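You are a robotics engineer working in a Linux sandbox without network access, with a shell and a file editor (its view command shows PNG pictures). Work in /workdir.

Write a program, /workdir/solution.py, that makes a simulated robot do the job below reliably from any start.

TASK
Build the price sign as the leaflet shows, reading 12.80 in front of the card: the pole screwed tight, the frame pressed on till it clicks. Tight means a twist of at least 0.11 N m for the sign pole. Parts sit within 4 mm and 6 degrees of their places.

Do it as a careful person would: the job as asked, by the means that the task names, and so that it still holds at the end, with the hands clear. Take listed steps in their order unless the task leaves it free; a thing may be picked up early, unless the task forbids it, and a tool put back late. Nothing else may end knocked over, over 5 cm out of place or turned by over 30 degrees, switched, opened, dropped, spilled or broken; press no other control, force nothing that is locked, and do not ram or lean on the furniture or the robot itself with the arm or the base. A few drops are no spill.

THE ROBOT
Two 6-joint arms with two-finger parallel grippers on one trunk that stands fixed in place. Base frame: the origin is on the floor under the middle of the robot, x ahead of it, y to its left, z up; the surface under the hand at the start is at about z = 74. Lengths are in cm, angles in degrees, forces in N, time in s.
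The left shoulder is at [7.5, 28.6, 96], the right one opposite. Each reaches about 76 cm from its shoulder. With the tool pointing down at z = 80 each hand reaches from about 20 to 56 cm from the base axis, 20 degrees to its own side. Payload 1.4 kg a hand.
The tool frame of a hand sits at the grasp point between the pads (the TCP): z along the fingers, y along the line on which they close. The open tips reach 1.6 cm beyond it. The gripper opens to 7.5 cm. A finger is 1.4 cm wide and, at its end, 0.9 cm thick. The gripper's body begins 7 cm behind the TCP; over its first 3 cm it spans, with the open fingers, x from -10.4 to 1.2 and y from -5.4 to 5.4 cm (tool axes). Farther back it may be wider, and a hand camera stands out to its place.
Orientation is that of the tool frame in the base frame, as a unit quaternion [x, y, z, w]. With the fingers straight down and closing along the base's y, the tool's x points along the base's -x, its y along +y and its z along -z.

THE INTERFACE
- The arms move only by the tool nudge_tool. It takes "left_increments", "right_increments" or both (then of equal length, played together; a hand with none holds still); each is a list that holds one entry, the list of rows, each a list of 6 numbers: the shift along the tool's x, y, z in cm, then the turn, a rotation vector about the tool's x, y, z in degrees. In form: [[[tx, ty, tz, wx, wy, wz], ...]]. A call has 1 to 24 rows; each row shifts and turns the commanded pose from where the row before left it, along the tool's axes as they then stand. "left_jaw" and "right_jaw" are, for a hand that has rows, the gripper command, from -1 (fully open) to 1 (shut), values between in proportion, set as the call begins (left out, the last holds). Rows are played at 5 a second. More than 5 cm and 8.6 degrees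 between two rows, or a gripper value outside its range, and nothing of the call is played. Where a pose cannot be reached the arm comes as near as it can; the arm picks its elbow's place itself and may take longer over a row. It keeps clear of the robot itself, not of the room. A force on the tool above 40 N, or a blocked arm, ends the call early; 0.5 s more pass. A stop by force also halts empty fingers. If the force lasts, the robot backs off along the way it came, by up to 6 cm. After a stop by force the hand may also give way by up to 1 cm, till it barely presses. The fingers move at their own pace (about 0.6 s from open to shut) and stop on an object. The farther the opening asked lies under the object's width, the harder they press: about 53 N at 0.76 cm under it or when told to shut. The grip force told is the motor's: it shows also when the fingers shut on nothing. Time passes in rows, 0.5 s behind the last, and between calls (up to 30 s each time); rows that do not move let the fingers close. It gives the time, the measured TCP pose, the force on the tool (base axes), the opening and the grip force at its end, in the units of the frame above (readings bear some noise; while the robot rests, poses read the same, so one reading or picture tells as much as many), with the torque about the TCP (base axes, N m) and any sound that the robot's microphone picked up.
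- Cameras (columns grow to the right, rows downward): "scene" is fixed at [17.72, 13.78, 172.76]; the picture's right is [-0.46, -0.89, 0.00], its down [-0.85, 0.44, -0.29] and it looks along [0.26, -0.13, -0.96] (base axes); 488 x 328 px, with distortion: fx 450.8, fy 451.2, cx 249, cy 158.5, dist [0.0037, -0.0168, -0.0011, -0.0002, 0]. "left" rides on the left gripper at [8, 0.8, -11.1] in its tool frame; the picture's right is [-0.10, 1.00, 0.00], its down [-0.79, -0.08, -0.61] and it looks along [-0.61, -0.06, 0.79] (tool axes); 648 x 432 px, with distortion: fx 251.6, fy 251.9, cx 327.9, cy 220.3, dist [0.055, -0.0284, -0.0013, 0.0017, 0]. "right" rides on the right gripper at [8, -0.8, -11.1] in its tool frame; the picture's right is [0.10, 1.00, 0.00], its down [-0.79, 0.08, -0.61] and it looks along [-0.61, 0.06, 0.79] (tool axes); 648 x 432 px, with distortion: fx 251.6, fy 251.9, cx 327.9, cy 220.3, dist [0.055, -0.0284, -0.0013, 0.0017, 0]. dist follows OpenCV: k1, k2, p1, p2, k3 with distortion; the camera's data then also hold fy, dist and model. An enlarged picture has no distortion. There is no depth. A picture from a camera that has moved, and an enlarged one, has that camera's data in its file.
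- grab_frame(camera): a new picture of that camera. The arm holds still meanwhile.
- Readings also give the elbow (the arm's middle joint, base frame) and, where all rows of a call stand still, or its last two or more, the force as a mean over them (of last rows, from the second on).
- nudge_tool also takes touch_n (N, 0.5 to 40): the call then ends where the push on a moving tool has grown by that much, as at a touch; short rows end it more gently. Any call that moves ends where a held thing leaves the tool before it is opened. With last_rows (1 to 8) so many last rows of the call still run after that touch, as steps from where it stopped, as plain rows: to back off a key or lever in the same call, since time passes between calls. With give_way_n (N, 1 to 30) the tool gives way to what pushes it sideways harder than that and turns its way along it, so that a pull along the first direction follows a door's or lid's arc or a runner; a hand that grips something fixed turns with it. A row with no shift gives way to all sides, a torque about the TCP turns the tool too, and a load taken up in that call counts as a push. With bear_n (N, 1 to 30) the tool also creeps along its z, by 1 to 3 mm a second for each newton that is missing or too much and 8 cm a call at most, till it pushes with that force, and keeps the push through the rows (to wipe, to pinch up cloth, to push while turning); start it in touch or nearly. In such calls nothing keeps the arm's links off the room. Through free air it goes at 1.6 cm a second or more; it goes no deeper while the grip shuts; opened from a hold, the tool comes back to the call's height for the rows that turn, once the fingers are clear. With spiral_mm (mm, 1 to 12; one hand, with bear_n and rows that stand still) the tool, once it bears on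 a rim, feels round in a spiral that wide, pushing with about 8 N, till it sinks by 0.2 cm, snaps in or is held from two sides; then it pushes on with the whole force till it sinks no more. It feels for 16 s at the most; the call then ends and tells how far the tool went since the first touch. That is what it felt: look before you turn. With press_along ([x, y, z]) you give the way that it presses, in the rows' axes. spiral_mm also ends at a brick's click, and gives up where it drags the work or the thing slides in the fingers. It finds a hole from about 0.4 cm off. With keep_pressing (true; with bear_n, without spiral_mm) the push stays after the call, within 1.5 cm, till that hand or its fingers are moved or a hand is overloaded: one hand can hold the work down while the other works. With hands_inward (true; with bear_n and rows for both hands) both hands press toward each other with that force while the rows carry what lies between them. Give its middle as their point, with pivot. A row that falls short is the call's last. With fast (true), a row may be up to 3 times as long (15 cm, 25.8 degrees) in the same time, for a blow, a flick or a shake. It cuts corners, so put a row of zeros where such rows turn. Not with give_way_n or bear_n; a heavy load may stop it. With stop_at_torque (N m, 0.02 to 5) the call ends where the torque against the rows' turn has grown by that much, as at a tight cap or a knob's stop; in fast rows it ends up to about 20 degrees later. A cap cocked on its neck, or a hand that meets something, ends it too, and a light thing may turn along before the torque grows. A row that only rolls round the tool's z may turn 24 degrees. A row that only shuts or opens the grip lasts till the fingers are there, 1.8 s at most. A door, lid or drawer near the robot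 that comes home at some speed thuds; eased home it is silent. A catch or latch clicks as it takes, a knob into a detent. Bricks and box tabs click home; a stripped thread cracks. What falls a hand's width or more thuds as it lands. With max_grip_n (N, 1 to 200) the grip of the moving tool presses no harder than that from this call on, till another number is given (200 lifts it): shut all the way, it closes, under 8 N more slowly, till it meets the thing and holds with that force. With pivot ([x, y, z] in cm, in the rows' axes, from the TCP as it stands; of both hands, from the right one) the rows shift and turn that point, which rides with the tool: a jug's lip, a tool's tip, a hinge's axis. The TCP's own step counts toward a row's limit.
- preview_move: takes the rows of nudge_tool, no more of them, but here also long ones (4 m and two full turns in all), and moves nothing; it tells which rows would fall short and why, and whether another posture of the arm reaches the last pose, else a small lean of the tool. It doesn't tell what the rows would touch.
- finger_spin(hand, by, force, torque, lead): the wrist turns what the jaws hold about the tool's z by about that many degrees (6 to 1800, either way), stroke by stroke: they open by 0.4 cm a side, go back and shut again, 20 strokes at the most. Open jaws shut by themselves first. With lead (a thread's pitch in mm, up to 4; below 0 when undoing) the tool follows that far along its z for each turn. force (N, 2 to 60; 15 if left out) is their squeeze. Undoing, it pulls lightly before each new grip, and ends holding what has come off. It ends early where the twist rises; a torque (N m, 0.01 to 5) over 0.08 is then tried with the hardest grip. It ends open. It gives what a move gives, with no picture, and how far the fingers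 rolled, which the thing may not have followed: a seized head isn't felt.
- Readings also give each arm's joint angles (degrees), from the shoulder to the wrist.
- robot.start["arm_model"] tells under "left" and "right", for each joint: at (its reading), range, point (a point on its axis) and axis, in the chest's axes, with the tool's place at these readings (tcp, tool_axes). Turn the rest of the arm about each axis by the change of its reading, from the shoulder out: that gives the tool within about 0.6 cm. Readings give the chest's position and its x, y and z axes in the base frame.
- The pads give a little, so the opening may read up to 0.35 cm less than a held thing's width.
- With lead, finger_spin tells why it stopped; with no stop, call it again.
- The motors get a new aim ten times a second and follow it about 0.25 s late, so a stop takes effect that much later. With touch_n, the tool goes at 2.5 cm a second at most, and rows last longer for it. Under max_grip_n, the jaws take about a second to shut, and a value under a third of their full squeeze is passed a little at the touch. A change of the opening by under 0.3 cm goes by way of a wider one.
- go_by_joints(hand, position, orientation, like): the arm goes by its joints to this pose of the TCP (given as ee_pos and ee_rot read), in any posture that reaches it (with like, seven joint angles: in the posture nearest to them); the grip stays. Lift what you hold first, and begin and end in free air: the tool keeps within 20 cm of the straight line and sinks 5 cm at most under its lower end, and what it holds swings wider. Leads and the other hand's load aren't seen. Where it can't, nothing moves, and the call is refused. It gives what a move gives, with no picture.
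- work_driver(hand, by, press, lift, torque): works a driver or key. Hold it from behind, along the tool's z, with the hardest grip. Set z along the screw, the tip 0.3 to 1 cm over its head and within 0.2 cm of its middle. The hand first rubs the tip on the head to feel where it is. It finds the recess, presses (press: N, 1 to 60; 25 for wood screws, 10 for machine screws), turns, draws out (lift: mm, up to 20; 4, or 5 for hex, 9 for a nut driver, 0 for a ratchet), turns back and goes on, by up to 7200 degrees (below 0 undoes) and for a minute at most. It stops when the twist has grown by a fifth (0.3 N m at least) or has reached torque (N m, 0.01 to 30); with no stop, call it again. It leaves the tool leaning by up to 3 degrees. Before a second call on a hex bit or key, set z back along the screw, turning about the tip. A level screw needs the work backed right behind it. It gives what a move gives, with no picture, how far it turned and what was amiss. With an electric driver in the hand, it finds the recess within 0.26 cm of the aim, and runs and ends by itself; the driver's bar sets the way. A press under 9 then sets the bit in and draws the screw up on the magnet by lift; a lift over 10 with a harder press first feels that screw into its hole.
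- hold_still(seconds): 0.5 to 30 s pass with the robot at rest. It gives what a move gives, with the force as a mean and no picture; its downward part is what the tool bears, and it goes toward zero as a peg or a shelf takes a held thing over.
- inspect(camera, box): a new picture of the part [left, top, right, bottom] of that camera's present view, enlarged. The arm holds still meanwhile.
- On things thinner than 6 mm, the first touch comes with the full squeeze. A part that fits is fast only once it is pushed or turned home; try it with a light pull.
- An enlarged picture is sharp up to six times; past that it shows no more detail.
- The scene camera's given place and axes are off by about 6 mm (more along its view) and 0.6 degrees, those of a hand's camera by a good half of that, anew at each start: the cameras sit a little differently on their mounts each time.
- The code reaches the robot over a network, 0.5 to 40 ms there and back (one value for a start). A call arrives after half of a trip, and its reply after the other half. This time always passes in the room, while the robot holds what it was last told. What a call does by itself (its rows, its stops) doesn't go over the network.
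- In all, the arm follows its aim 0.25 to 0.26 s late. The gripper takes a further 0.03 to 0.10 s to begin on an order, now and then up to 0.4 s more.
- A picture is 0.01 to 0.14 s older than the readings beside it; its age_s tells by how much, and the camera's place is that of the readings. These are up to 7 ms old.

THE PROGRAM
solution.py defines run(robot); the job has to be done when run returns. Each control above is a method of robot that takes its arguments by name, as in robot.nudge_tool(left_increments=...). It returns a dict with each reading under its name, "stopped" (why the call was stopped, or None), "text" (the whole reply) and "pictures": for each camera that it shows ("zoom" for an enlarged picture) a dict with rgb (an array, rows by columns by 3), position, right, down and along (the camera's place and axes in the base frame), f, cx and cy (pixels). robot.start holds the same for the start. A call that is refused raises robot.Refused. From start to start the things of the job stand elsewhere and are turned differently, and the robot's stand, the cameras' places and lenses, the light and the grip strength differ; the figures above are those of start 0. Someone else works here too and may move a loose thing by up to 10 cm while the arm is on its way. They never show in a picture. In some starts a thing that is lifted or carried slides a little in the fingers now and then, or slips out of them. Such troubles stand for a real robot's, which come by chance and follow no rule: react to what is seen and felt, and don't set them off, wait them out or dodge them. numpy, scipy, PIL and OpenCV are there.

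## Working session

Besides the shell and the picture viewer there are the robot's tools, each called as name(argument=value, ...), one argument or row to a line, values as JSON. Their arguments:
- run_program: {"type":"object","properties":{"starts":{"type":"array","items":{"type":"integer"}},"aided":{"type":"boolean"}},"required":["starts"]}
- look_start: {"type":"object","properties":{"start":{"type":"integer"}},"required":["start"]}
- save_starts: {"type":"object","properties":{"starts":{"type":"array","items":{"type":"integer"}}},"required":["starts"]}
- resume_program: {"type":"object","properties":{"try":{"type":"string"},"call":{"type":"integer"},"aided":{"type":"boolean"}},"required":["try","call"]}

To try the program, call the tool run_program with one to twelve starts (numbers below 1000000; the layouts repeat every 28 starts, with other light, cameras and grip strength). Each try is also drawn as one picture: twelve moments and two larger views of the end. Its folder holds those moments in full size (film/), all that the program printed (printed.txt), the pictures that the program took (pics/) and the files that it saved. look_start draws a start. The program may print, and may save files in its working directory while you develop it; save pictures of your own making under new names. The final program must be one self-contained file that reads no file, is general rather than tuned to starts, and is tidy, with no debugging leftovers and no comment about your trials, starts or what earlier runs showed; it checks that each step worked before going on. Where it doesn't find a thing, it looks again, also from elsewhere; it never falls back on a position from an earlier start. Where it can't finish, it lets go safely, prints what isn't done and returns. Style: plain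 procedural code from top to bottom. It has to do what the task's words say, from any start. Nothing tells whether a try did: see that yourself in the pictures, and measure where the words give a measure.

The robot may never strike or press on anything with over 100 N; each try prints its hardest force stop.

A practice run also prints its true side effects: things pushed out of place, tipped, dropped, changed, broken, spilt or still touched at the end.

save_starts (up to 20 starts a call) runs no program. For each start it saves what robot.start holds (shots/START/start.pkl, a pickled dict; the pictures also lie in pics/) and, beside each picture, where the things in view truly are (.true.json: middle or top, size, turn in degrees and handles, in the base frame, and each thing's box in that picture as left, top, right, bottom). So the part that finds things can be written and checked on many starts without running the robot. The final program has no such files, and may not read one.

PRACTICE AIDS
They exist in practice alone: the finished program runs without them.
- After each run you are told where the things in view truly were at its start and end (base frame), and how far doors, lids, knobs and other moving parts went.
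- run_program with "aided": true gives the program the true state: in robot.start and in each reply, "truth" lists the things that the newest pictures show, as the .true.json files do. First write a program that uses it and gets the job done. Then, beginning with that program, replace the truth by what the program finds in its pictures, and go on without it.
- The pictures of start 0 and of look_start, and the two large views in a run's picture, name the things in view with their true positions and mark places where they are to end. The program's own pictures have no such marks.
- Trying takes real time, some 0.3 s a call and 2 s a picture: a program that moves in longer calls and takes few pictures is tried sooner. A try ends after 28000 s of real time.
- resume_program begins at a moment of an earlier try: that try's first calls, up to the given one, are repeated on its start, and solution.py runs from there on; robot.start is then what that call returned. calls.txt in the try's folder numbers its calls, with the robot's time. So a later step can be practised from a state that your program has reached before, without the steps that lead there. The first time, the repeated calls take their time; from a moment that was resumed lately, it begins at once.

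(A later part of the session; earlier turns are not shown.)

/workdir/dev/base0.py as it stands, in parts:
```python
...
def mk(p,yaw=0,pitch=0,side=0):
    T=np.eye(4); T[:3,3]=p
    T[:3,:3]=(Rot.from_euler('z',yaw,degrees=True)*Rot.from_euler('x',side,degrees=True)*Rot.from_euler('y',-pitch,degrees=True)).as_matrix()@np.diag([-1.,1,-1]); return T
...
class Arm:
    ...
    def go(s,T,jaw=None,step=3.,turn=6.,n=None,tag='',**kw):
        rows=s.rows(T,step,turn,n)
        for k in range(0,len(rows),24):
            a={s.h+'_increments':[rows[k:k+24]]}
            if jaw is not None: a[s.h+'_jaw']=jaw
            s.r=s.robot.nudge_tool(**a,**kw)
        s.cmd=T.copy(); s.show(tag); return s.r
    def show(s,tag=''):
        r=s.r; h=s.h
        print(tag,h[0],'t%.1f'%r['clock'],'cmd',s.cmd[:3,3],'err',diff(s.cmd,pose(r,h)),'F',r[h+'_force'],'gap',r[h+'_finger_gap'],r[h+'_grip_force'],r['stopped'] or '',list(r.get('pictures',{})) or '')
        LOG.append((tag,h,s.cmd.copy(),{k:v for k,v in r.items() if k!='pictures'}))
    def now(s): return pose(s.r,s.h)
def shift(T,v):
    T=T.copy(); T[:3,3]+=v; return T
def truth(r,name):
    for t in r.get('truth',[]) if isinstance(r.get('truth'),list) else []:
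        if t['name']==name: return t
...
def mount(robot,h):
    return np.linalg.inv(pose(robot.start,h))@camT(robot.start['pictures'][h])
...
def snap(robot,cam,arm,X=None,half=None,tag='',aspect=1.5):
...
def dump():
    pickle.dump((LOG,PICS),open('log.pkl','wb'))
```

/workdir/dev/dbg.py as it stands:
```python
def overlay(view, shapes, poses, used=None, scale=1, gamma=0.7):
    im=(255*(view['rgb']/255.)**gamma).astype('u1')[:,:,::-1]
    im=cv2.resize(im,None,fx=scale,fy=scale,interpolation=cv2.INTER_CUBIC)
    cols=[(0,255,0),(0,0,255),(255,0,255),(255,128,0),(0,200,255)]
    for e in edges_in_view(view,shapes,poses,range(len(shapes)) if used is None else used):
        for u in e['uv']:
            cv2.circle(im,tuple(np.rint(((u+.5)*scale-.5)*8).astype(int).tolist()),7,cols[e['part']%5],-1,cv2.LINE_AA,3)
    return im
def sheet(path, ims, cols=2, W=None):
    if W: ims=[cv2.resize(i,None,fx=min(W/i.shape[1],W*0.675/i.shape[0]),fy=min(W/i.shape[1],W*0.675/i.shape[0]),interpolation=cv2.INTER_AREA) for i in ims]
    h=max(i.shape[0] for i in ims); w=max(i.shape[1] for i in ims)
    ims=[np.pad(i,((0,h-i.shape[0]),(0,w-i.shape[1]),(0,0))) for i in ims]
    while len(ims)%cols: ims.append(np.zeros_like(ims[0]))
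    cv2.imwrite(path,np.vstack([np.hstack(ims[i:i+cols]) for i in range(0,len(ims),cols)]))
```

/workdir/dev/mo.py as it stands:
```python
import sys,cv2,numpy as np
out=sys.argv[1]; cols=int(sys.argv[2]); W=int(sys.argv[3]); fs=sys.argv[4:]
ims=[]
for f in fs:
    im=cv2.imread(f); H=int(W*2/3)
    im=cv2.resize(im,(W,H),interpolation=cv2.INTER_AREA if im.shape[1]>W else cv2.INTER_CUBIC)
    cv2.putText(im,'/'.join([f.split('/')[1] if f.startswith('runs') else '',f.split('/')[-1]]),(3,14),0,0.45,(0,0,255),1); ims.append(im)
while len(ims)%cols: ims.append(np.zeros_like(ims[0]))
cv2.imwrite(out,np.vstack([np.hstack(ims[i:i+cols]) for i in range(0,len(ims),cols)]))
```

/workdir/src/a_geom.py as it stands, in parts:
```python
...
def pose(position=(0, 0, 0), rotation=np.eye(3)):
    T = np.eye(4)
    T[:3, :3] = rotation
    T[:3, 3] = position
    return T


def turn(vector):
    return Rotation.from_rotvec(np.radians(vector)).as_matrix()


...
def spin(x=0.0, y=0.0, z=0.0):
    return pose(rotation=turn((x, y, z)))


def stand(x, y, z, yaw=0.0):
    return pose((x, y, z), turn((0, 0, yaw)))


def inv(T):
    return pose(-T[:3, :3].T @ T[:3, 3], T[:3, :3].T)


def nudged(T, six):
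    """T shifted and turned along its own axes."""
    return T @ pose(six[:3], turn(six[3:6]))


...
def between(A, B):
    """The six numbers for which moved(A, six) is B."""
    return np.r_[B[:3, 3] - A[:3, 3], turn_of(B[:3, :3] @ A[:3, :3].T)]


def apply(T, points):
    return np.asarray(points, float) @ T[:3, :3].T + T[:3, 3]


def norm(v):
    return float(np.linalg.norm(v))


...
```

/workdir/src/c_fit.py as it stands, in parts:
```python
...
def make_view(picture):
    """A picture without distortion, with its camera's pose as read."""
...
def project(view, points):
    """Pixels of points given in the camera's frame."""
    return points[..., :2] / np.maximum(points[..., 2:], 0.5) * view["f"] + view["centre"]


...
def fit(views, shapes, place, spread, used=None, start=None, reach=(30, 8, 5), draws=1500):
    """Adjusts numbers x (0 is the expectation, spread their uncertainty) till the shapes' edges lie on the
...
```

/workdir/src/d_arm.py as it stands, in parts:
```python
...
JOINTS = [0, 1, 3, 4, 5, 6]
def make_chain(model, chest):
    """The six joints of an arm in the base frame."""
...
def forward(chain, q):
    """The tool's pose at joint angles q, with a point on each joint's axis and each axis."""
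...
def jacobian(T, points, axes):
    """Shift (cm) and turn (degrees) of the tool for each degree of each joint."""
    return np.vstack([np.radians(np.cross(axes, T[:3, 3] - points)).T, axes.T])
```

```bash
cd /workdir && cat > dev/t2.py <<'E'
import pickle,time,sys
__name__='x'
exec(open('dev/t1.py').read()); exec(open('src/d_arm.py').read())
from scipy.optimize import least_squares
out={}
for s,Wd in [(0,W),(9,[stand(38.1,10.5,74,-90),stand(45.6,29.4,75.2,-104),stand(36.4,31.8,75.2,-104),stand(41.2,30.6,74,-104),stand(35.5,-12.3,74,-96),stand(47.1,-8.2,74,-93)])]:
    LOG,P=pickle.load(open(f'runs/007_start{s}/log.pkl','rb')); st=pickle.load(open(f'runs/007_start{s}/start.pkl','rb'))
    for p in P:
        v=make_view(p); h=p['cam']; rd=p['read']
        tool=pose(rd[h+'_ee_pos'],Rotation.from_quat(rd[h+'_ee_rot']).as_matrix()); M=inv(tool)@v['read']
        place=lambda x:[[inv(nudged(tool,x)@M)@T for T in Wd]]
        r=fit([v],shapes,place,[.6,.6,.6,3,3,3],reach=(30,12,6,4),draws=4000)
        ch_=make_chain(st['arm_model'][h],pose(st['chest position']))
        q=np.array(rd[h+'_joint angles'])[JOINTS]
        out.setdefault((s,h),[]).append(dict(q=q,tool=tool,M=M,x=r['x'],cov=r['cov'],score=r['score'],chain=ch_))
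        if s==0 and h=='left': print(s,h,q,r['x'],'%.2f'%r['score'],np.sqrt(np.diag(r['cov']))[[0,3]],'fk',between(forward(ch_,q)[0],tool)[:3])
pickle.dump(out,open('dev/cal.pkl','wb'))
E
python3 dev/t2.py
cat > dev/t3.py <<'E'
import pickle
for f in ['src/a_geom.py','src/d_arm.py']: exec(open(f).read())
np.set_printoptions(precision=2,suppress=True,linewidth=170)
from scipy.optimize import least_squares
out=pickle.load(open('dev/cal.pkl','rb'))
def grav(chain,q):
    T,p,a=forward(chain,q)
    # rough link masses
    cm=[(1,(p[1]+p[2])/2,1.0),(2,(p[2]+p[3])/2,0.9),(3,(p[3]+p[5])/2,.4),(5,apply(T,[-3,0,-9]),.9)]
    return np.array([sum(np.dot(np.cross(c-p[j],[0,0,-m*9.81]),a[j])/100 for k,c,m in cm if k>=j) for j in range(6)])
for key,L in out.items():
    L=[d for d in L if d['score']>0.55 and np.sqrt(d['cov'][3,3])<.15]
    for name,use in [('off',[0]),('off+mount',[0,1]),('off+mount+sag',[0,1,2]),('+back',[0,1,2,3]),('off+mount+back',[0,1,3]),('+base',[0,1,2,4])]:
        def res(z,raw=False):
            z=z.reshape(5,6)*np.isin(range(5),use)[:,None]; R=[]
            for d in L:
                g=grav(d['chain'],d['q'])
                dq=z[0]+z[2]*g+z[3]*np.tanh(g*20)
                T0=forward(d['chain'],d['q'])[0]; T1=pose(z[4][:3],turn(z[4][3:]*.1))@forward(d['chain'],d['q']+dq)[0]
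                pred=d['tool']@inv(T0)@T1@nudged(d['M'],z[1])@inv(d['M'])
                R.append(between(pred,nudged(d['tool'],d['x'])))
            R=np.array(R)
            return R if raw else np.r_[(R*[1,1,1,.3,.3,.3]).ravel(),z.ravel()*0.02]
        r=least_squares(res,np.zeros(30),loss='soft_l1',f_scale=.15); R=res(r.x,True)
        print(key,len(L),name,'rms',np.sqrt((R**2).mean(0)),*[r.x.reshape(5,6)[u] for u in use] if name in('off+mount','+back','off+mount+sag') else '')
E
python3 dev/t3.py
```

```text
0 left [ 2.9 23.7 89.8 67.7 86.7 20.7] [ 0.26  0.04 -0.36  0.27  2.94 -0.06] 0.71 [0.04 0.08] fk [0.03 0.   0.06]
0 left [ 32.4  40.4  54.4  84.3  81.2 -96.8] [ 1.11 -0.27  0.17  2.59 -1.48 -0.84] 0.65 [0.04 0.14] fk [ 0.    0.05 -0.03]
0 left [ 18.3  25.4  85.7  76.5  87.2 -10.5] [ 0.36  0.23 -0.23  1.39  1.98 -0.1 ] 0.47 [0.04 0.07] fk [-0.01 -0.02  0.01]
0 left [ 42.8  16.1  94.6  70.  105.2  24.4] [ 0.47  0.68  0.26 -0.83  3.24  0.58] 0.58 [0.04 0.06] fk [0.   0.01 0.04]
0 left [12.6 17.1 90.5 85.1 93.  54.7] [ 0.21  0.38 -0.24 -0.63  2.26  0.29] 0.58 [0.07 0.18] fk [-0.02  0.01  0.01]
0 left [ 50.2  36.3  55.8  83.2 100.9  74.2] [-0.36  0.99  0.7  -3.32  1.85  0.55] 0.66 [0.04 0.07] fk [0.01 0.03 0.05]
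0 left [49.2 36.2 60.7 70.1 94.9 58.2] [ 0.06  1.2   0.64 -2.92  2.14  0.63] 0.72 [0.04 0.06] fk [ 0.05  0.01 -0.01]
0 left [17.2  7.4 99.6 72.7 83.8 85.7] [ 0.16  0.19 -0.1  -2.47  1.31 -0.31] 0.61 [0.07 0.2 ] fk [-0.04  0.01 -0.01]
0 left [  8.5  37.6  58.1  85.8  75.8 -53.4] [ 0.17  0.03 -0.23  2.15  0.34 -0.59] 0.61 [0.04 0.14] fk [ 0.01 -0.01  0.02]
0 left [ 26.3   6.5 106.2  60.9  91.2  35.3] [ 0.3   0.65  0.04 -1.08  3.05 -0.09] 0.66 [0.04 0.07] fk [ 0.02 -0.01  0.02]
0 left [ 40.3  47.3  50.3  71.8  95.1 -82.9] [ 1.36 -0.41  0.8   3.42 -0.71  0.09] 0.63 [0.05 0.18] fk [-0.    0.   -0.05]
0 left [ 14.1  28.3  72.3  80.7  85.1 -27.6] [ 0.35  0.13 -0.19  1.94  1.66 -0.09] 0.55 [0.05 0.11] fk [-0.    0.01 -0.01]
0 left [46.  38.1 64.7 80.5 90.7 38.8] [-0.02  0.92  0.26 -1.59  2.84 -0.21] 0.62 [0.03 0.05] fk [ 0.   -0.02  0.01]
0 left [23.5 51.3 47.7 84.6 76.2 -8.5] [ 0.33  0.43 -0.34  0.81  2.07 -0.78] 0.61 [0.05 0.11] fk [0.02 0.03 0.02]
0 left [  7.8  10.3 105.2  52.2  82.7  48.4] [ 0.32  0.23 -0.05 -1.34  2.66 -0.07] 0.68 [0.04 0.11] fk [-0.02 -0.01  0.02]
0 left [ 25.5  38.1  61.6  85.5 106.7  19.1] [0.2  0.64 0.03 0.07 3.15 0.42] 0.74 [0.04 0.09] fk [-0.03  0.03 -0.02]
0 left [  6.4   5.2 100.7  70.8  83.3 -28.5] [ 0.38 -0.19 -0.13  1.99  1.45 -0.23] 0.49 [0.06 0.1 ] fk [0.   0.03 0.02]
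0 left [ 28.5  17.  100.4  49.   80.5  -3.1] [ 0.65  0.57 -0.04  0.39  2.9  -0.39] 0.59 [0.05 0.1 ] fk [-0.02  0.01 -0.02]
0 left [22.  48.6 50.1 83.4 78.3 37. ] [-0.08  0.48 -0.26 -0.68  2.72 -0.39] 0.67 [0.02 0.06] fk [ 0.01 -0.01  0.  ]
0 left [20.8 22.  94.5 64.9 89.3 -9.6] [ 0.49  0.31 -0.13  1.27  2.29 -0.05] 0.49 [0.03 0.06] fk [-0.01  0.01  0.04]
0 left [ 51.2  24.   80.1  64.9  90.5 -21. ] [ 1.1   0.45  0.19  1.24  3.69 -0.08] 0.69 [0.07 0.2 ] fk [ 0.02  0.01 -0.01]
0 left [12.2 30.5 70.1 68.2 81.2  5.1] [ 0.32  0.26 -0.27  0.56  3.12 -0.27] 0.74 [0.05 0.08] fk [-0.    0.    0.01]
(0, 'left') 15 off rms [0.28 0.26 0.26 0.4  0.29 0.22]
(0, 'left') 15 off+mount rms [0.26 0.29 0.26 0.35 0.24 0.2 ] [-1.05  1.24 -0.67  2.18 -1.19 -0.27] [ 0.13  0.4  -0.12  0.08 -0.12  0.89]
(0, 'left') 15 off+mount+sag rms [0.23 0.25 0.23 0.34 0.26 0.16] [-1.11  1.94 -8.3   2.57 -1.08 -0.67] [ 0.01  0.28 -0.14  0.02  0.07  0.59] [ 0.   -0.05  1.64 -0.27 -2.24  3.46]
(0, 'left') 15 +back rms [0.25 0.25 0.23 0.34 0.22 0.13] [-1.11  0.97 -4.34  2.56 -1.07 -0.68] [-0.01  0.29 -0.14  0.    0.08  0.55] [-0.   -0.05  1.74 -1.46 -2.79 -0.1 ] [-0.    0.97 -4.34  0.22  0.06  0.39]
(0, 'left') 15 off+mount+back rms [0.25 0.25 0.26 0.33 0.24 0.14]
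(0, 'left') 15 +base rms [0.07 0.08 0.05 0.12 0.21 0.14]
(0, 'right') 12 off rms [0.19 0.26 0.17 0.41 0.38 0.21]
(0, 'right') 12 off+mount rms [0.15 0.09 0.13 0.31 0.29 0.17] [ 0.51 -0.24  0.38  0.08  2.14 -0.1 ] [ 0.02  0.49 -0.7  -0.31  1.06 -0.55]
(0, 'right') 12 off+mount+sag rms [0.14 0.08 0.13 0.25 0.3  0.16] [ 0.5  -0.51  2.04  0.38  2.07 -0.21] [ 0.05  0.37 -0.57 -0.17  0.97 -0.52] [-0.    0.02 -0.47  1.42  1.04 -1.98]
(0, 'right') 12 +back rms [0.14 0.07 0.13 0.25 0.28 0.15] [ 0.51 -0.29  1.2   0.28  2.07 -0.27] [ 0.05  0.39 -0.58 -0.13  0.9  -0.5 ] [ 0.    0.03 -0.53  0.86  2.39 -0.12] [-0.   -0.29  1.2   0.15 -0.24 -0.19]
(0, 'right') 12 off+mount+back rms [0.14 0.08 0.13 0.25 0.3  0.16]
(0, 'right') 12 +base rms [0.1  0.06 0.1  0.12 0.29 0.15]
(9, 'left') 16 off rms [0.28 0.4  0.38 0.48 0.61 0.19]
(9, 'left') 16 off+mount rms [0.23 0.25 0.26 0.3  0.5  0.2 ] [ 1.46 -1.28  2.09 -3.5   1.35 -0.64] [-0.18  0.3  -1.19 -0.48  0.38  0.38]
(9, 'left') 16 off+mount+sag rms [0.22 0.27 0.16 0.33 0.25 0.17] [ 1.42 -3.7   2.36 -3.22  1.27 -0.93] [-0.28  0.25 -1.03 -0.4   0.62  0.3 ] [-0.    0.31 -0.07  0.48  0.46  2.62]
(9, 'left') 16 +back rms [0.2  0.25 0.16 0.37 0.35 0.15] [ 1.42 -1.87  1.39 -3.36  1.11 -0.96] [-0.27  0.3  -1.05 -0.45  0.73  0.36] [ 0.    0.32 -0.13  1.39 -2.68 -0.03] [ 0.   -1.87  1.39 -0.29  0.43  0.25]
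(9, 'left') 16 off+mount+back rms [0.23 0.24 0.26 0.31 0.51 0.16]
(9, 'left') 16 +base rms [0.09 0.08 0.07 0.19 0.29 0.11]
(9, 'right') 14 off rms [0.16 0.3  0.16 0.26 0.29 0.2 ]
(9, 'right') 14 off+mount rms [0.16 0.21 0.15 0.25 0.36 0.19] [ 0.09  1.53 -1.53  2.28  3.13  0.1 ] [ 0.39  0.16 -0.35  0.07 -0.53  0.55]
(9, 'right') 14 off+mount+sag rms [0.13 0.22 0.09 0.28 0.34 0.18] [ 0.03  2.46 -2.47  2.58  3.01  0.13] [ 0.35 -0.   -0.29  0.09 -0.56  0.41] [ 0.   -0.11  0.08  0.91  0.16  1.21]
(9, 'right') 14 +back rms [0.13 0.22 0.09 0.29 0.34 0.18] [ 0.02  1.24 -1.29  2.61  3.01  0.14] [ 0.35 -0.01 -0.29  0.07 -0.54  0.4 ] [ 0.   -0.11  0.1   0.72  0.41 -0.01] [ 0.    1.24 -1.29  0.05 -0.06  0.11]
(9, 'right') 14 off+mount+back rms [0.14 0.22 0.14 0.21 0.31 0.19]
(9, 'right') 14 +base rms [0.05 0.06 0.04 0.11 0.15 0.14]
```

```bash
cd /workdir && sed -i "s/for name,use in \[.*\]:$/for name,use in [('off+base',[0,4]),('off+mount+base',[0,1,4]),('all',[0,1,2,4])]:/; s/ if name in('off+mount','+back','off+mount+sag') else '')/)/" dev/t3.py && python3 dev/t3.py; python3 -c "
import pickle
for s in (0,9):
    st=pickle.load(open(f'/workdir/runs/007_start{s}/start.pkl','rb')); print(st['left_joint angles'],st['right_joint angles'])"
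```

```text
(0, 'left') 15 off+base rms [0.16 0.12 0.04 0.2  0.28 0.18] [-0.62  0.66  1.21  1.81 -2.02 -0.61] [  3.02   1.47  -0.26   7.83 -12.05  -0.06]
(0, 'left') 15 off+mount+base rms [0.08 0.1  0.06 0.17 0.23 0.16] [-0.61  0.57  0.94  2.14 -2.14 -0.18] [ 0.06 -0.08 -0.24  0.05 -0.02  0.5 ] [  3.26   1.28  -0.56   6.93 -12.21  -0.07]
(0, 'left') 15 all rms [0.07 0.08 0.05 0.12 0.21 0.14] [-0.7   0.37  0.45  2.43 -2.09 -0.51] [-0.01 -0.31 -0.    0.15  0.1   0.27] [0.   0.03 0.04 1.12 0.61 2.18] [  3.36   1.12  -0.32   6.23 -12.83  -0.06]
(0, 'right') 12 off+base rms [0.18 0.25 0.13 0.3  0.36 0.24] [ 0.2  -0.38 -0.23  0.94  1.04 -1.39] [ 1.11 -0.46  0.01 -3.98 -7.    0.07]
(0, 'right') 12 off+mount+base rms [0.11 0.06 0.11 0.27 0.29 0.18] [ 0.28 -0.74  0.54  0.75  1.62 -0.65] [ 0.01  0.62 -0.82 -0.33  0.82 -0.25] [ 1.15 -0.29 -0.8  -3.22 -5.43  0.08]
(0, 'right') 12 all rms [0.1  0.06 0.1  0.12 0.29 0.15] [ 0.22 -1.11  3.    0.4   1.45 -0.78] [ 0.03  0.48 -0.64 -0.13  0.72 -0.28] [-0.    0.07 -0.51  1.61  1.12 -2.98] [ 1.52 -0.18 -0.5  -2.64 -7.75  0.09]
(9, 'left') 16 off+base rms [0.17 0.18 0.08 0.38 0.41 0.12] [ 0.1   0.04  0.8  -3.97  0.68 -2.02] [-0.65  1.36  0.8  10.12 -4.56  0.03]
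(9, 'left') 16 off+mount+base rms [0.09 0.08 0.08 0.23 0.4  0.13] [-0.05 -0.39  1.31 -4.09  0.56 -1.26] [ 0.23  0.39 -0.79 -0.53 -0.36  0.86] [-1.09  1.25  0.09 10.67 -0.52  0.07]
(9, 'left') 16 all rms [0.09 0.08 0.07 0.19 0.29 0.11] [-0.01 -1.6   2.27 -3.64  0.66 -1.41] [ 0.21  0.3  -0.72 -0.43 -0.19  0.79] [ 0.    0.13 -0.22  0.86  0.43  1.77] [-0.8   0.84  0.05  8.73 -1.28  0.05]
(9, 'right') 14 off+base rms [0.09 0.22 0.09 0.21 0.26 0.14] [ 0.62 -0.04  1.06  1.59  2.6   1.49] [ 1.62 -0.36  0.24 -4.03 -4.74  0.14]
(9, 'right') 14 off+mount+base rms [0.05 0.07 0.06 0.21 0.22 0.16] [0.72 0.17 1.44 1.18 2.69 0.59] [ 0.36  0.25 -0.77 -0.17 -0.56  0.8 ] [ 1.93 -0.23 -0.22 -3.02 -4.76  0.17]
(9, 'right') 14 all rms [0.05 0.06 0.04 0.11 0.15 0.14] [ 0.7  -0.81  3.    1.42  2.67  0.64] [ 0.34  0.11 -0.56  0.02 -0.54  0.7 ] [ 0.    0.09 -0.35  1.    1.16  1.27] [ 2.11  0.06 -0.15 -1.9  -5.38  0.18]
[42.4, 14.0, 0.0, 82.5, 83.0, 89.6, 42.3] [26.7, 8.9, 0.0, 86.9, 83.8, 89.7, 26.9]
[40.1, 9.5, 0.0, 87.1, 84.0, 90.5, 40.2] [20.8, 20.5, 0.0, 85.4, 73.7, 89.6, 20.9]
```

```bash
cd /workdir && sed -i "s/^        print(tag,h\[0\]/        if tag: print(tag,h[0]/" dev/base0.py && cat dev/base0.py > solution.py; cat >> solution.py <<'E'
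def tr(A,*names):
    for n in names:
        t=truth(A.r,n); print('   ',n,t and (t['centre'],t['yaw'],t['tilt']))
def run(robot):
    L=Arm(robot,'left'); R=Arm(robot,'right')
    R.go(mk([30,-40,95]))
    L.go(mk([43.1,4.4,84],pitch=3),jaw=0); L.go(mk([43.1,4.4,77.8],pitch=3),step=1)
    snap(robot,'left',L,[43.1,4.4,76],4,tag='stud')
    L.go(L.cmd,jaw=1,n=5,tag='grip')
    L.r=robot.hold_still(seconds=1); print(L.r['left_mean force'])
    L.go(shift(L.cmd,[0,0,3]),step=.4,tag='lift'); tr(L,'sign foot')
    L.r=robot.hold_still(seconds=1); print(L.r['left_mean force'])
    snap(robot,'left',L,tag='lifted')
    L.go(shift(L.cmd,[0,0,-3]),step=.4,tag='down'); 
    L.go(shift(L.cmd,[-3,0,0]),step=.4,tag='drag'); tr(L,'sign foot')
    L.go(L.cmd,jaw=-1,n=3); L.go(shift(L.cmd,[0,0,12]),jaw=1)
    L.go(mk([42,15,90])); L.go(mk([42,17,76.4])); L.go(mk([42,22.5,76.4]),step=.4,touch_n=15,tag='push board'); tr(L,'peg board')
    L.cmd=L.now(); L.go(mk([42,17,90]))
    L.go(mk([36,8,92],yaw=-90,side=0,pitch=0),jaw=-1)
    R.go(mk([37,-30,90]),jaw=1); R.go(mk([37,-28,76.2])); R.go(mk([37,-23,76.2]),step=.4,touch_n=15,tag='push holder'); tr(R,'tile holder')
    R.cmd=R.now(); R.go(mk([37,-29,90])); R.go(mk([48,-29,90])); R.go(mk([48,-29,76.2])); R.go(mk([48,-24,76.2]),step=.4,touch_n=15,tag='push card holder'); tr(R,'card holder')
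    R.cmd=R.now(); R.go(mk([47,-29,92]))
    L.go(mk([40,12,92],yaw=0,pitch=0,side=0))
    L.go(mk([42,5,90],yaw=0,side=-65))
    snap(robot,'scene',None,L.cmd[:3,3]-L.cmd[:3,2]*5,10,tag='finger')
    L.go(mk([42,5,90],yaw=0,side=-65),jaw=.84,n=4)
    snap(robot,'scene',None,L.cmd[:3,3]-L.cmd[:3,2]*2,5,tag='finger')
    L.go(mk([50,12,95],pitch=70),jaw=-1)
    snap(robot,'scene',None,L.cmd[:3,3]-L.cmd[:3,2]*5,10,tag='finger')
    snap(robot,'left',L,L.cmd[:3,3],4,tag='finger')
    dump()
E
```

```text
(no output)
```

run_program(
  starts=[0],
  aided=true,
)

```text
start 0: the program ran to its end; ended at 60 s after 34 calls; force stops 0; side effects: none; picture: runs/008_start0/film.png
truly, at the start (base frame, cm): number one tile middle [40.9, -19.6, 77.6], turned -94.0 degrees; number two tile middle [33.6, -21.7, 77.6], turned -94.0 degrees; number eight tile middle [34.7, -6.1, 77.6], turned -94.0 degrees; number zero tile middle [41.7, -9.3, 77.6], turned -94.0 degrees; rice wine card middle [48.8, -16.7, 80.5], turned -94.0 degrees; sign pole middle [35.7, 26.3, 80.4], turned -87.0 degrees; number frame middle [50.5, 27.6, 77.0], turned 111.0 degrees; number five tile middle [33.9, -16.5, 77.6], turned -94.0 degrees; number three tile middle [34.3, -11.3, 77.6], turned -94.0 degrees; number nine tile middle [41.3, -14.4, 77.6], turned -94.0 degrees; tile holder middle [37.7, -14.2, 75.0], turned -94.0 degrees; sign foot middle [43.1, 5.5, 75.6], turned -90.0 degrees; card holder middle [48.9, -16.7, 75.2], turned -94.0 degrees; peg board middle [40.7, 26.6, 75.2], turned -87.0 degrees; display hook middle [34.4, -45.1, 78.7], turned -90.0 degrees; display hook middle [34.4, -50.5, 78.7], turned -90.0 degrees
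truly, at the end (base frame, cm): number one tile middle [41.0, -17.8, 77.6], turned -92.0 degrees; number two tile middle [33.7, -20.1, 77.6], turned -92.0 degrees; number eight tile middle [34.3, -4.5, 77.6], turned -92.0 degrees; number zero tile middle [41.4, -7.4, 77.6], turned -92.0 degrees; rice wine card middle [47.9, -13.6, 80.5], turned -96.0 degrees; sign pole middle [35.3, 28.1, 80.4], turned -81.0 degrees; number frame middle [50.5, 27.6, 77.0], turned 111.0 degrees; leaflet middle [69.5, 12.8, 87.3], turned -94.0 degrees; sign foot middle [43.0, 5.8, 75.6], turned -90.0 degrees; number nine tile middle [41.2, -12.6, 77.6], turned -92.0 degrees; card holder middle [48.0, -13.7, 75.2], turned -96.0 degrees; display hook middle [34.4, -45.1, 78.7], turned -90.0 degrees; number five tile middle [33.9, -14.9, 77.6], turned -92.0 degrees; tile holder middle [37.6, -12.4, 75.0], turned -92.0 degrees; peg board middle [40.3, 28.8, 75.2], turned -81.0 degrees; leaflet middle [71.7, -36.5, 87.3], turned -90.0 degrees
grip l t8.3 cmd [43.1  4.4 77.8] err [-0.2   0.09  0.14  0.34  0.25  0.01] F [-10.6, 5.6, 1.3] gap 0.73 52.2  
[-2.85, 1.8, 0.69]
lift l t12.0 cmd [43.1  4.4 80.8] err [-0.24  0.2  -2.23  0.8   0.48 -0.09] F [-4.9, 1.8, -9.3] gap 0.72 53.6  
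    sign foot ([43.1, 5.6, 76.0], -90.0, 1)
[-5.51, 3.54, -9.18]
down l t15.6 cmd [43.1  4.4 77.8] err [-0.26  0.17  0.16  0.57  0.71  0.01] F [3.1, -1.9, 1.8] gap 0.73 53.2  
drag l t17.8 cmd [40.1  4.4 77.8] err [ 2.3  -0.04  0.34 -0.93 -4.11  0.66] F [11.3, -2.4, -0.9] gap 0.72 53.0  
    sign foot ([43.0, 5.8, 75.6], -90.0, 0)
push board l t27.3 cmd [42.  22.5 76.4] err [-0.09 -0.63 -0.22 -1.72 -4.47  1.03] F [2.1, -1.3, -0.1] gap 0.0 40.7  
    peg board ([40.3, 28.8, 75.2], -81.0, 0)
push holder r t38.5 cmd [ 37.  -23.   76.2] err [-0.01 -0.63  0.07 -0.92 -0.23 -0.34] F [-1.5, -2.5, 0.9] gap 0.0 40.6  
    tile holder ([37.6, -12.4, 75.0], -92.0, 0)
push card holder r t46.0 cmd [ 48.  -24.   76.2] err [ 0.1   0.2   0.04  0.46 -0.23  0.11] F [2.6, -0.2, -1.0] gap 0.0 41.1  
    card holder ([48.0, -13.7, 75.2], -96.0, 0)
```

```bash
cd /workdir && d=$(ls -d runs/* | tail -1); python3 dev/mo.py dev/a.png 3 600 $(ls $d/pics/*.png | tail -n +4 )
```

```text
(no output)
```

View /workdir/dev/a.png

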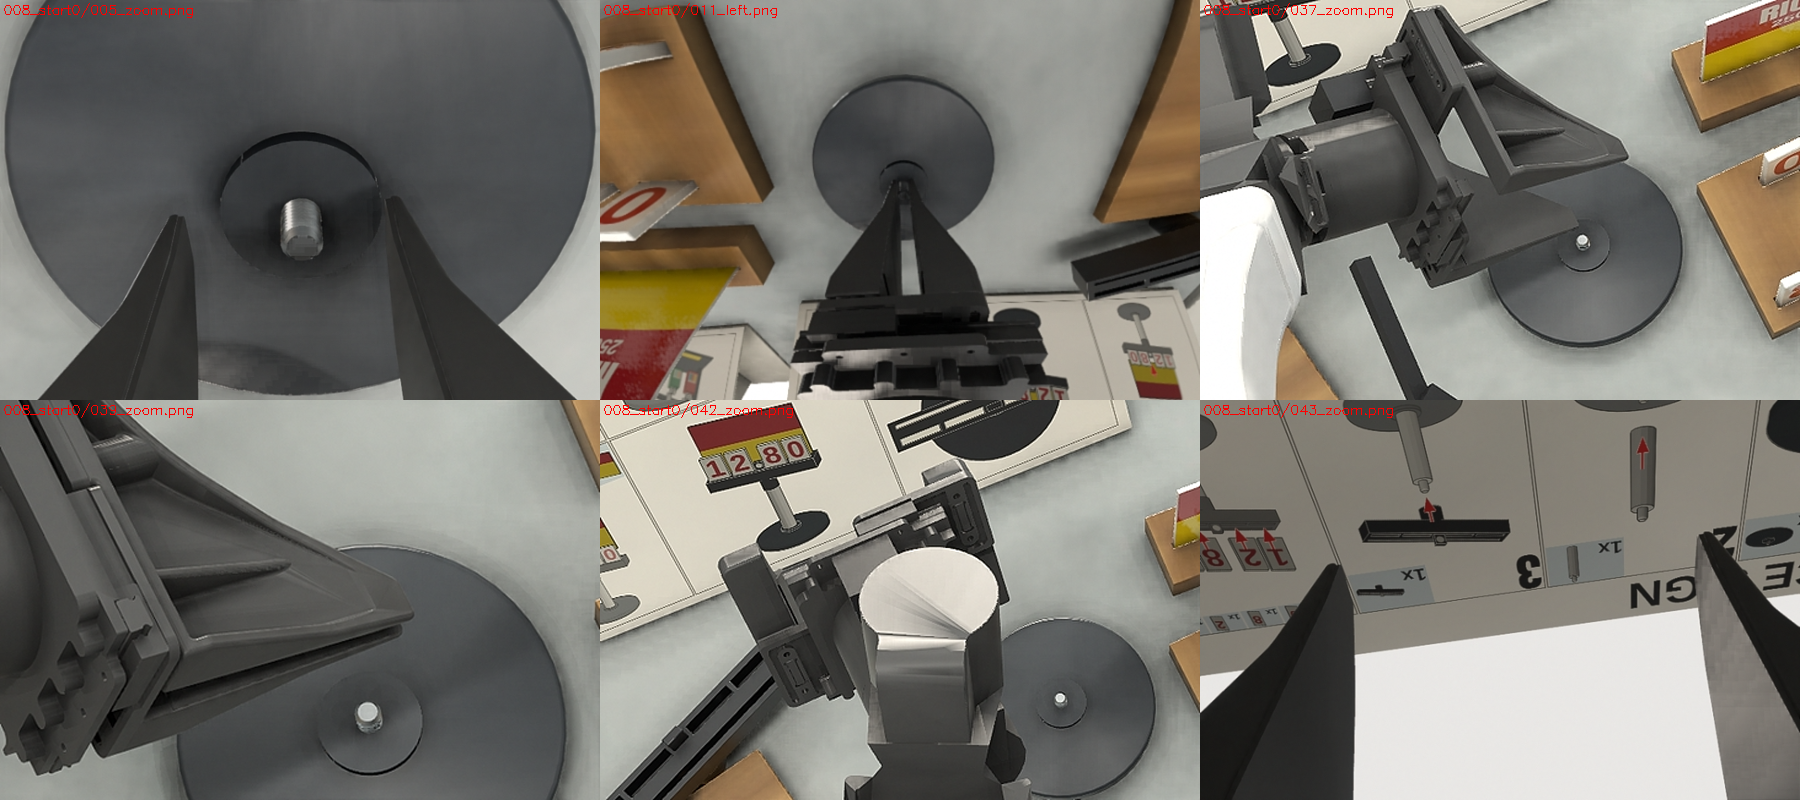

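```bash
cd /workdir
cat >> src/d_arm.py <<'E'

def solve(chain, T, q, steps=40):
    """Joint angles within range that bring the tool nearest to T, and what is left (cm and degrees)."""
    scale = np.r_[1, 1, 1, 0.3, 0.3, 0.3]
    low, high = chain["range"].T
    q = np.clip(q, low, high)
    for _ in range(steps):
        now, points, axes = forward(chain, q)
        miss = between(now, T) * scale
        if norm(miss) < 0.003:
            break
        J = jacobian(now, points, axes) * scale[:, None]
        step = np.linalg.solve(J.T @ J + 2e-4 * np.eye(6), J.T @ miss)
        q = np.clip(q + step * min(1, 25 / np.abs(step).max()), low, high)
    return q, norm(between(forward(chain, q)[0], T) * scale)

E
cat > dev/t4.py <<'E'
import pickle
for f in ['src/a_geom.py','src/d_arm.py']: exec(open(f).read())
np.set_printoptions(precision=1,suppress=True,linewidth=170)
st=pickle.load(open('shots/0/start.pkl','rb'))
C={h:make_chain(st['arm_model'][h],pose(st['chest position'])) for h in ['left','right']}
DOWN=pose(rotation=np.diag([-1.,1,-1]))
def tool(p,yaw,lean=0): return stand(*p,yaw)@spin(y=-lean)@DOWN
for q3 in (2,10,14,20,30,40,50): 
    T,p,a=forward(C['left'],np.array([0,60,q3,60,90,0.])); print(q3,'%.1f'%norm((p[3]-p[1])[[0,2]]),end='; ')
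print()
def margin(h,T):
    c=C[h]; az=np.degrees(np.arctan2(*(T[:2,3]-c['points'][0,:2])[::-1]))*(1 if h=='right' else -1)
    q,e=solve(c,T,np.array([az,35,70,60,90,0.]))
    if e>.05: return -e
    return min((q-c['range'][:,0]).min(),(c['range'][:,1]-q).min(),(q[2]-14)/2)
xs=np.arange(24,56,3.)
def table(name,f):
    print(name); print('      ',' '.join('%4d'%x for x in xs))
    for y in (20,15,10,5,0,-5): print('%4d  '%y,' '.join('%4.0f'%f(x,y) for x in xs))
table('left screw',lambda x,y:min(margin('left',tool((x,y,z),np.degrees(np.arctan2(y-30,x-6))+w)) for z in (83,87) for w in (-60,0,60)))
table('left frame yaw-90 lean 0..20',lambda x,y:max(min(margin('left',tool((x,y,z),-90,l)) for z in (89,93)) for l in (0,20)))
for l in (20,35): table('right tile lean %d'%l,lambda x,y:min(margin('right',tool((x,y+d,z),90,l)) for z in (94,98) for d in (-6.5,6.5)))
for l in (20,35): table('right card lean %d'%l,lambda x,y:min(margin('right',tool((x+1,y-5,z),90,l)) for z in (100,103)))
E
python3 dev/t4.py
```

```text
2 51.3; 10 51.6; 14 51.6; 20 51.5; 30 51.1; 40 50.3; 50 49.1; 
left screw
         24   27   30   33   36   39   42   45   48   51   54
  20     36   38   37   35   33   30   27   22   16    5   -1
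  15     38   37   36   34   31   28   24   19   12   -3   -2
  10     37   35   33   31   28   25   20   14    2   -2   -3
   5     34   32   30   27   24   20   14    4   -1   -3   -5
   0     30   28   25   22   17   12   -1   -2   -3   -5   -7
  -5     23   21   17   13    5   -1   -2   -3   -5   -7  -10
left frame yaw-90 lean 0..20
         24   27   30   33   36   39   42   45   48   51   54
  20     29   30   30   29   28   26   24   20   16   10   -0
  15     34   34   33   32   30   28   25   22   17   10   -3
  10     38   37   36   34   32   29   26   22   16    7   -4
   5     40   38   37   34   32   29   25   20   12   -0   -2
   0     40   38   36   33   30   27   22   15   -0   -2   -4
  -5     38   36   33   30   26   21   14   -1   -2   -4   -6
right tile lean 20
         24   27   30   33   36   39   42   45   48   51   54
  20     -7   -8   -8   -9  -11  -12  -13  -14  -16  -17  -19
  15     -3   -4   -5   -6   -7   -9  -10  -11  -13  -14  -16
  10      7   -1   -1   -2   -4   -5   -7   -8  -10  -12  -13
   5     21   17   13    5   -1   -2   -3   -5   -7   -9  -11
   0     26   24   21   17   12    1   -1   -2   -4   -6   -8
  -5     25   25   24   21   18   13    5   -1   -2   -6   -5
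right tile lean 35
         24   27   30   33   36   39   42   45   48   51   54
  20     -2   -3   -4   -5   -6   -7   -8  -10  -11  -13  -15
  15     17   12   -0   -2   -3   -4   -6   -7   -9  -10  -12
  10     28   25   21   16    8   -1   -3   -4   -6   -8  -10
   5     36   33   30   26   22   15   -0   -2   -4   -6   -7
   0     40   39   37   33   29   25   18    8   -2   -4   -5
  -5     34   33   32   31   29   26   23   19    7   -2   -4
right card lean 20
         24   27   30   33   36   39   42   45   48   51   54
  20     -1   -2   -3   -3   -4   -6   -7   -9  -11  -13  -15
  15      7    2   -5   -2   -3   -3   -4   -6   -8   -9  -12
  10     14   11    7    1   -6   -4   -3   -4   -5   -7   -9
   5     16   14   12    8    3   -4   -3   -4   -4   -5   -7
   0     16   15   13   10    7    2   -4   -4   -4   -5   -5
  -5     15   14   12   10    8    4   -1   -8  -10   -5   -5
right card lean 35
         24   27   30   33   36   39   42   45   48   51   54
  20     23   19   13   -0   -2   -3   -5   -6   -8  -10  -11
  15     31   28   24   19   13   -0   -2   -4   -6   -7   -9
  10     34   32   29   26   22   15   -0   -2   -3   -5   -7
   5     33   31   29   26   23   18   12   -2   -2   -3   -5
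   0     30   28   27   24   21   18   13    5   -4   -4   -4
  -5     25   24   22   20   18   15   11    5   -5   -7   -5
```

```bash
cd /workdir && cat > dev/t5.py <<'E'
__name__='x'
exec(open('dev/t1.py').read())
LOG,P=pickle.load(open('runs/007_start0/log.pkl','rb')); cal=pickle.load(open('dev/cal.pkl','rb'))
def ortho(v,T,z=74,s=8):
    x,y=np.meshgrid(np.arange(80,10,-1/s),np.arange(55,-60,-1/s),indexing='ij')
    q=apply(inv(T),np.stack([x,y,0*x+z],-1)); uv=project(v,q)
    return cv2.remap(v['rgb'],uv[...,0].astype('f4'),uv[...,1].astype('f4'),cv2.INTER_LINEAR)[:,:,::-1].copy()
ims=[]
for k,i in [(('left'),9),('right',22+1)]:
    d=cal[(0,k)][i%22]; im=ortho(make_view(P[i]),nudged(d['tool'],d['x'])@d['M'])
    for x in range(20,80,10): cv2.line(im,(0,(80-x)*8),(2000,(80-x)*8),(0,255,0),1); cv2.putText(im,str(x),(0,(80-x)*8),0,.5,(0,0,255))
    for y in range(-50,55,10): cv2.line(im,((55-y)*8,0),((55-y)*8,2000),(0,255,0),1); cv2.putText(im,str(y),((55-y)*8,12),0,.5,(0,0,255))
    ims.append(im)
sheet('dev/a.png',ims,2)
E
python3 dev/t5.py
```

```text
(no output)
```

View /workdir/dev/a.png

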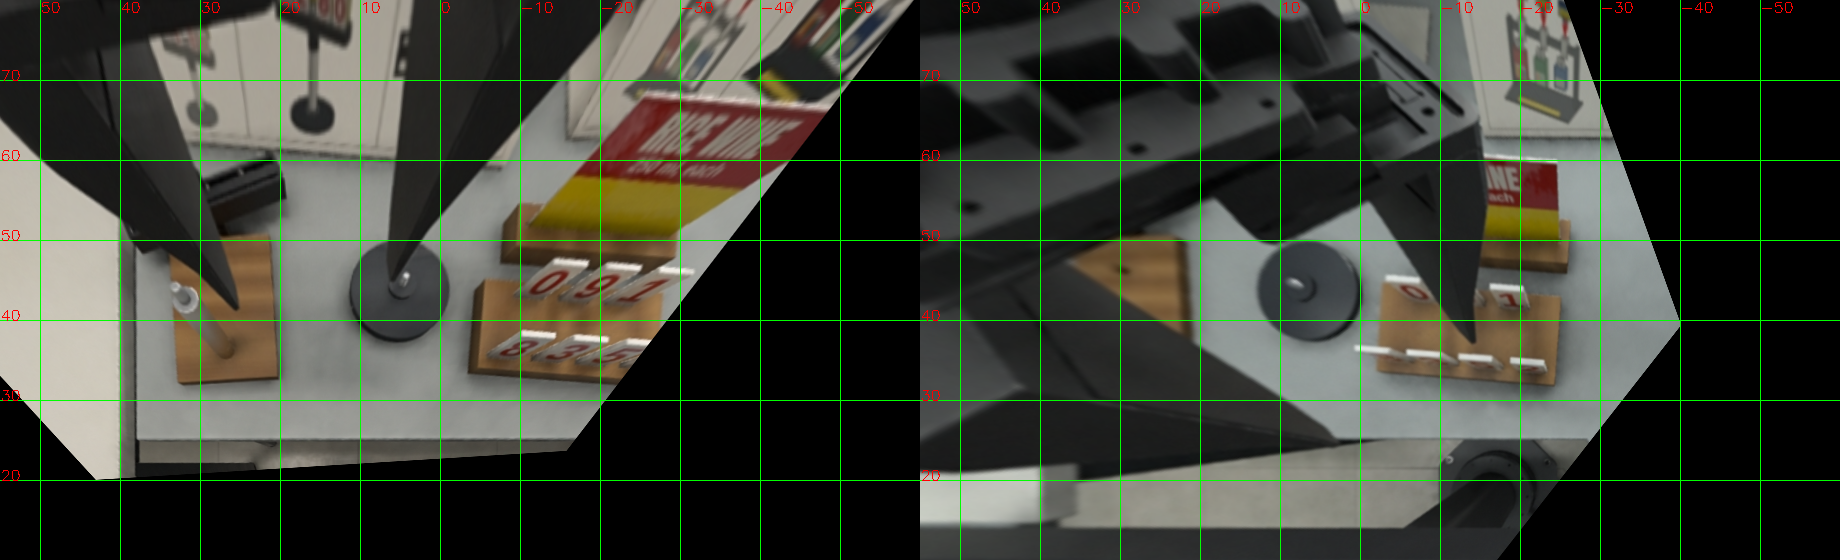

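```bash
cd /workdir && cat > dev/lay.py <<'E'
import json,glob,pickle,numpy as np
def layouts():
    out={}
    for s in sorted(int(x.split('/')[1]) for x in glob.glob('/workdir/shots/*/start.pkl')):
        th={}
        for c in ['scene','left','right']:
            for t in json.load(open(f'/workdir/shots/{s}/pics/000_{c}.true.json'))['things']: th[t['name']]=t
        d={}
        a,b=np.array(th['number eight tile']['centre']),np.array(th['number one tile']['centre']); yaw=th['number one tile']['yaw']
        Y=np.array([-np.sin(np.radians(yaw)),np.cos(np.radians(yaw)),0]); X=np.array([Y[1],-Y[0],0])
        c=(a+b)/2+1.3*X; d['holder']=(c[0],c[1],74,yaw)
        t=th['rice wine card']; d['card']=(*t['centre'][:2],74,t['yaw'])
        t=th['sign pole']; d['pole']=(*t['centre'][:2],75.2,t['yaw']); a=np.radians(t['yaw']); d['board']=(t['centre'][0]-5*np.sin(a),t['centre'][1]+5*np.cos(a),74,t['yaw'])
        d['frame']=th['number frame']
        if 'sign foot' in th: f=th['sign foot']['centre'][:2]
        elif 'chalk box' in th: f=np.array(th['chalk box']['centre'][:2])+[10.5,74]
        else: f={12:(38.1,.5),27:(48.1,10.5)}[s]
        d['foot']=(f[0],f[1],74,-90); out[s]=d
    return out
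E
cat > dev/t6.py <<'E'
import sys; sys.path.insert(0,'dev')
from lay import *
exec(open('dev/t4.py').read().split("xs=np")[0])
def rdist(p,r,hx,hy):
    q=np.abs(apply(inv(stand(*r)),[p[0],p[1],74])[:2])-[hx,hy]; return norm(np.maximum(q,0))
def room(h,T):
    # cm by which the target could be farther out
    d=T[:3,3]-C[h]['points'][0]; d[2]=0; d/=norm(d); lo,hi=-12,12
    for _ in range(6):
        m=(lo+hi)/2
        if margin(h,pose(d*m)@T)>0: lo=m
        else: hi=m
    return lo
for s,d in layouts().items():
    f=np.array(d['foot'][:2]); best=None
    for dx in np.arange(-11,1,1.):
        for dy in np.arange(-10,5,1.):
            p=f+[dx,dy]
            if p[0]<27 or rdist(p,d['holder'],10.5,5.2)<7 or rdist(p,d['board'],6,8.5)<7: continue
            c=norm(p-[6,-30])
            if best is None or c<best[0]: best=(c,p)
    p=best[1]; o=[]
    for psi,l in [(0,30),(0,40),(30,30),(45,30),(30,40),(45,40)]:
        S=stand(*p,0,-psi); o.append(min(room('right',S@tool((0,dd,97),90,l)) for dd in (-6.5,6.5)))
    H=stand(*d['holder']); 
    lr=[room('left',H@tool((x,y,80.5),0,30)) for x,y in [(-7.8,-3.6),(-5.2,3.6),(7.8,-3.6),(5.2,3.6)]]
    rr=[room('right',H@tool((x,y,80.5),180,30)) for x,y in [(-7.8,-3.6),(-5.2,3.6),(7.8,-3.6),(5.2,3.6)]]
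    K=stand(*d['card'])
    print('%2d'%s,f,p,'R sign',np.array(o),'Lpick 8021',np.array(lr),'Rpick %.1f'%min(rr),'card %.1f %.1f'%(room('right',K@tool((6,0,85),180,45)),room('right',tool((p[0]+1,p[1]-6,102),90,45))))
E
python3 dev/t6.py
```

```text
2 51.3; 10 51.6; 14 51.6; 20 51.5; 30 51.1; 40 50.3; 50 49.1; Traceback (most recent call last):
  File "/workdir/dev/t6.py", line 14, in <module>
    for s,d in layouts().items():
               ~~~~~~~^^
  File "/workdir/dev/lay.py", line 4, in layouts
    for s in sorted(int(x.split('/')[1]) for x in glob.glob('/workdir/shots/*/start.pkl')):
             ~~~~~~^^^^^^^^^^^^^^^^^^^^^^^^^^^^^^^^^^^^^^^^^^^^^^^^^^^^^^^^^^^^^^^^^^^^^^^
  File "/workdir/dev/lay.py", line 4, in <genexpr>
    for s in sorted(int(x.split('/')[1]) for x in glob.glob('/workdir/shots/*/start.pkl')):
                    ~~~^^^^^^^^^^^^^^^^^
ValueError: invalid literal for int() with base 10: 'workdir'
```

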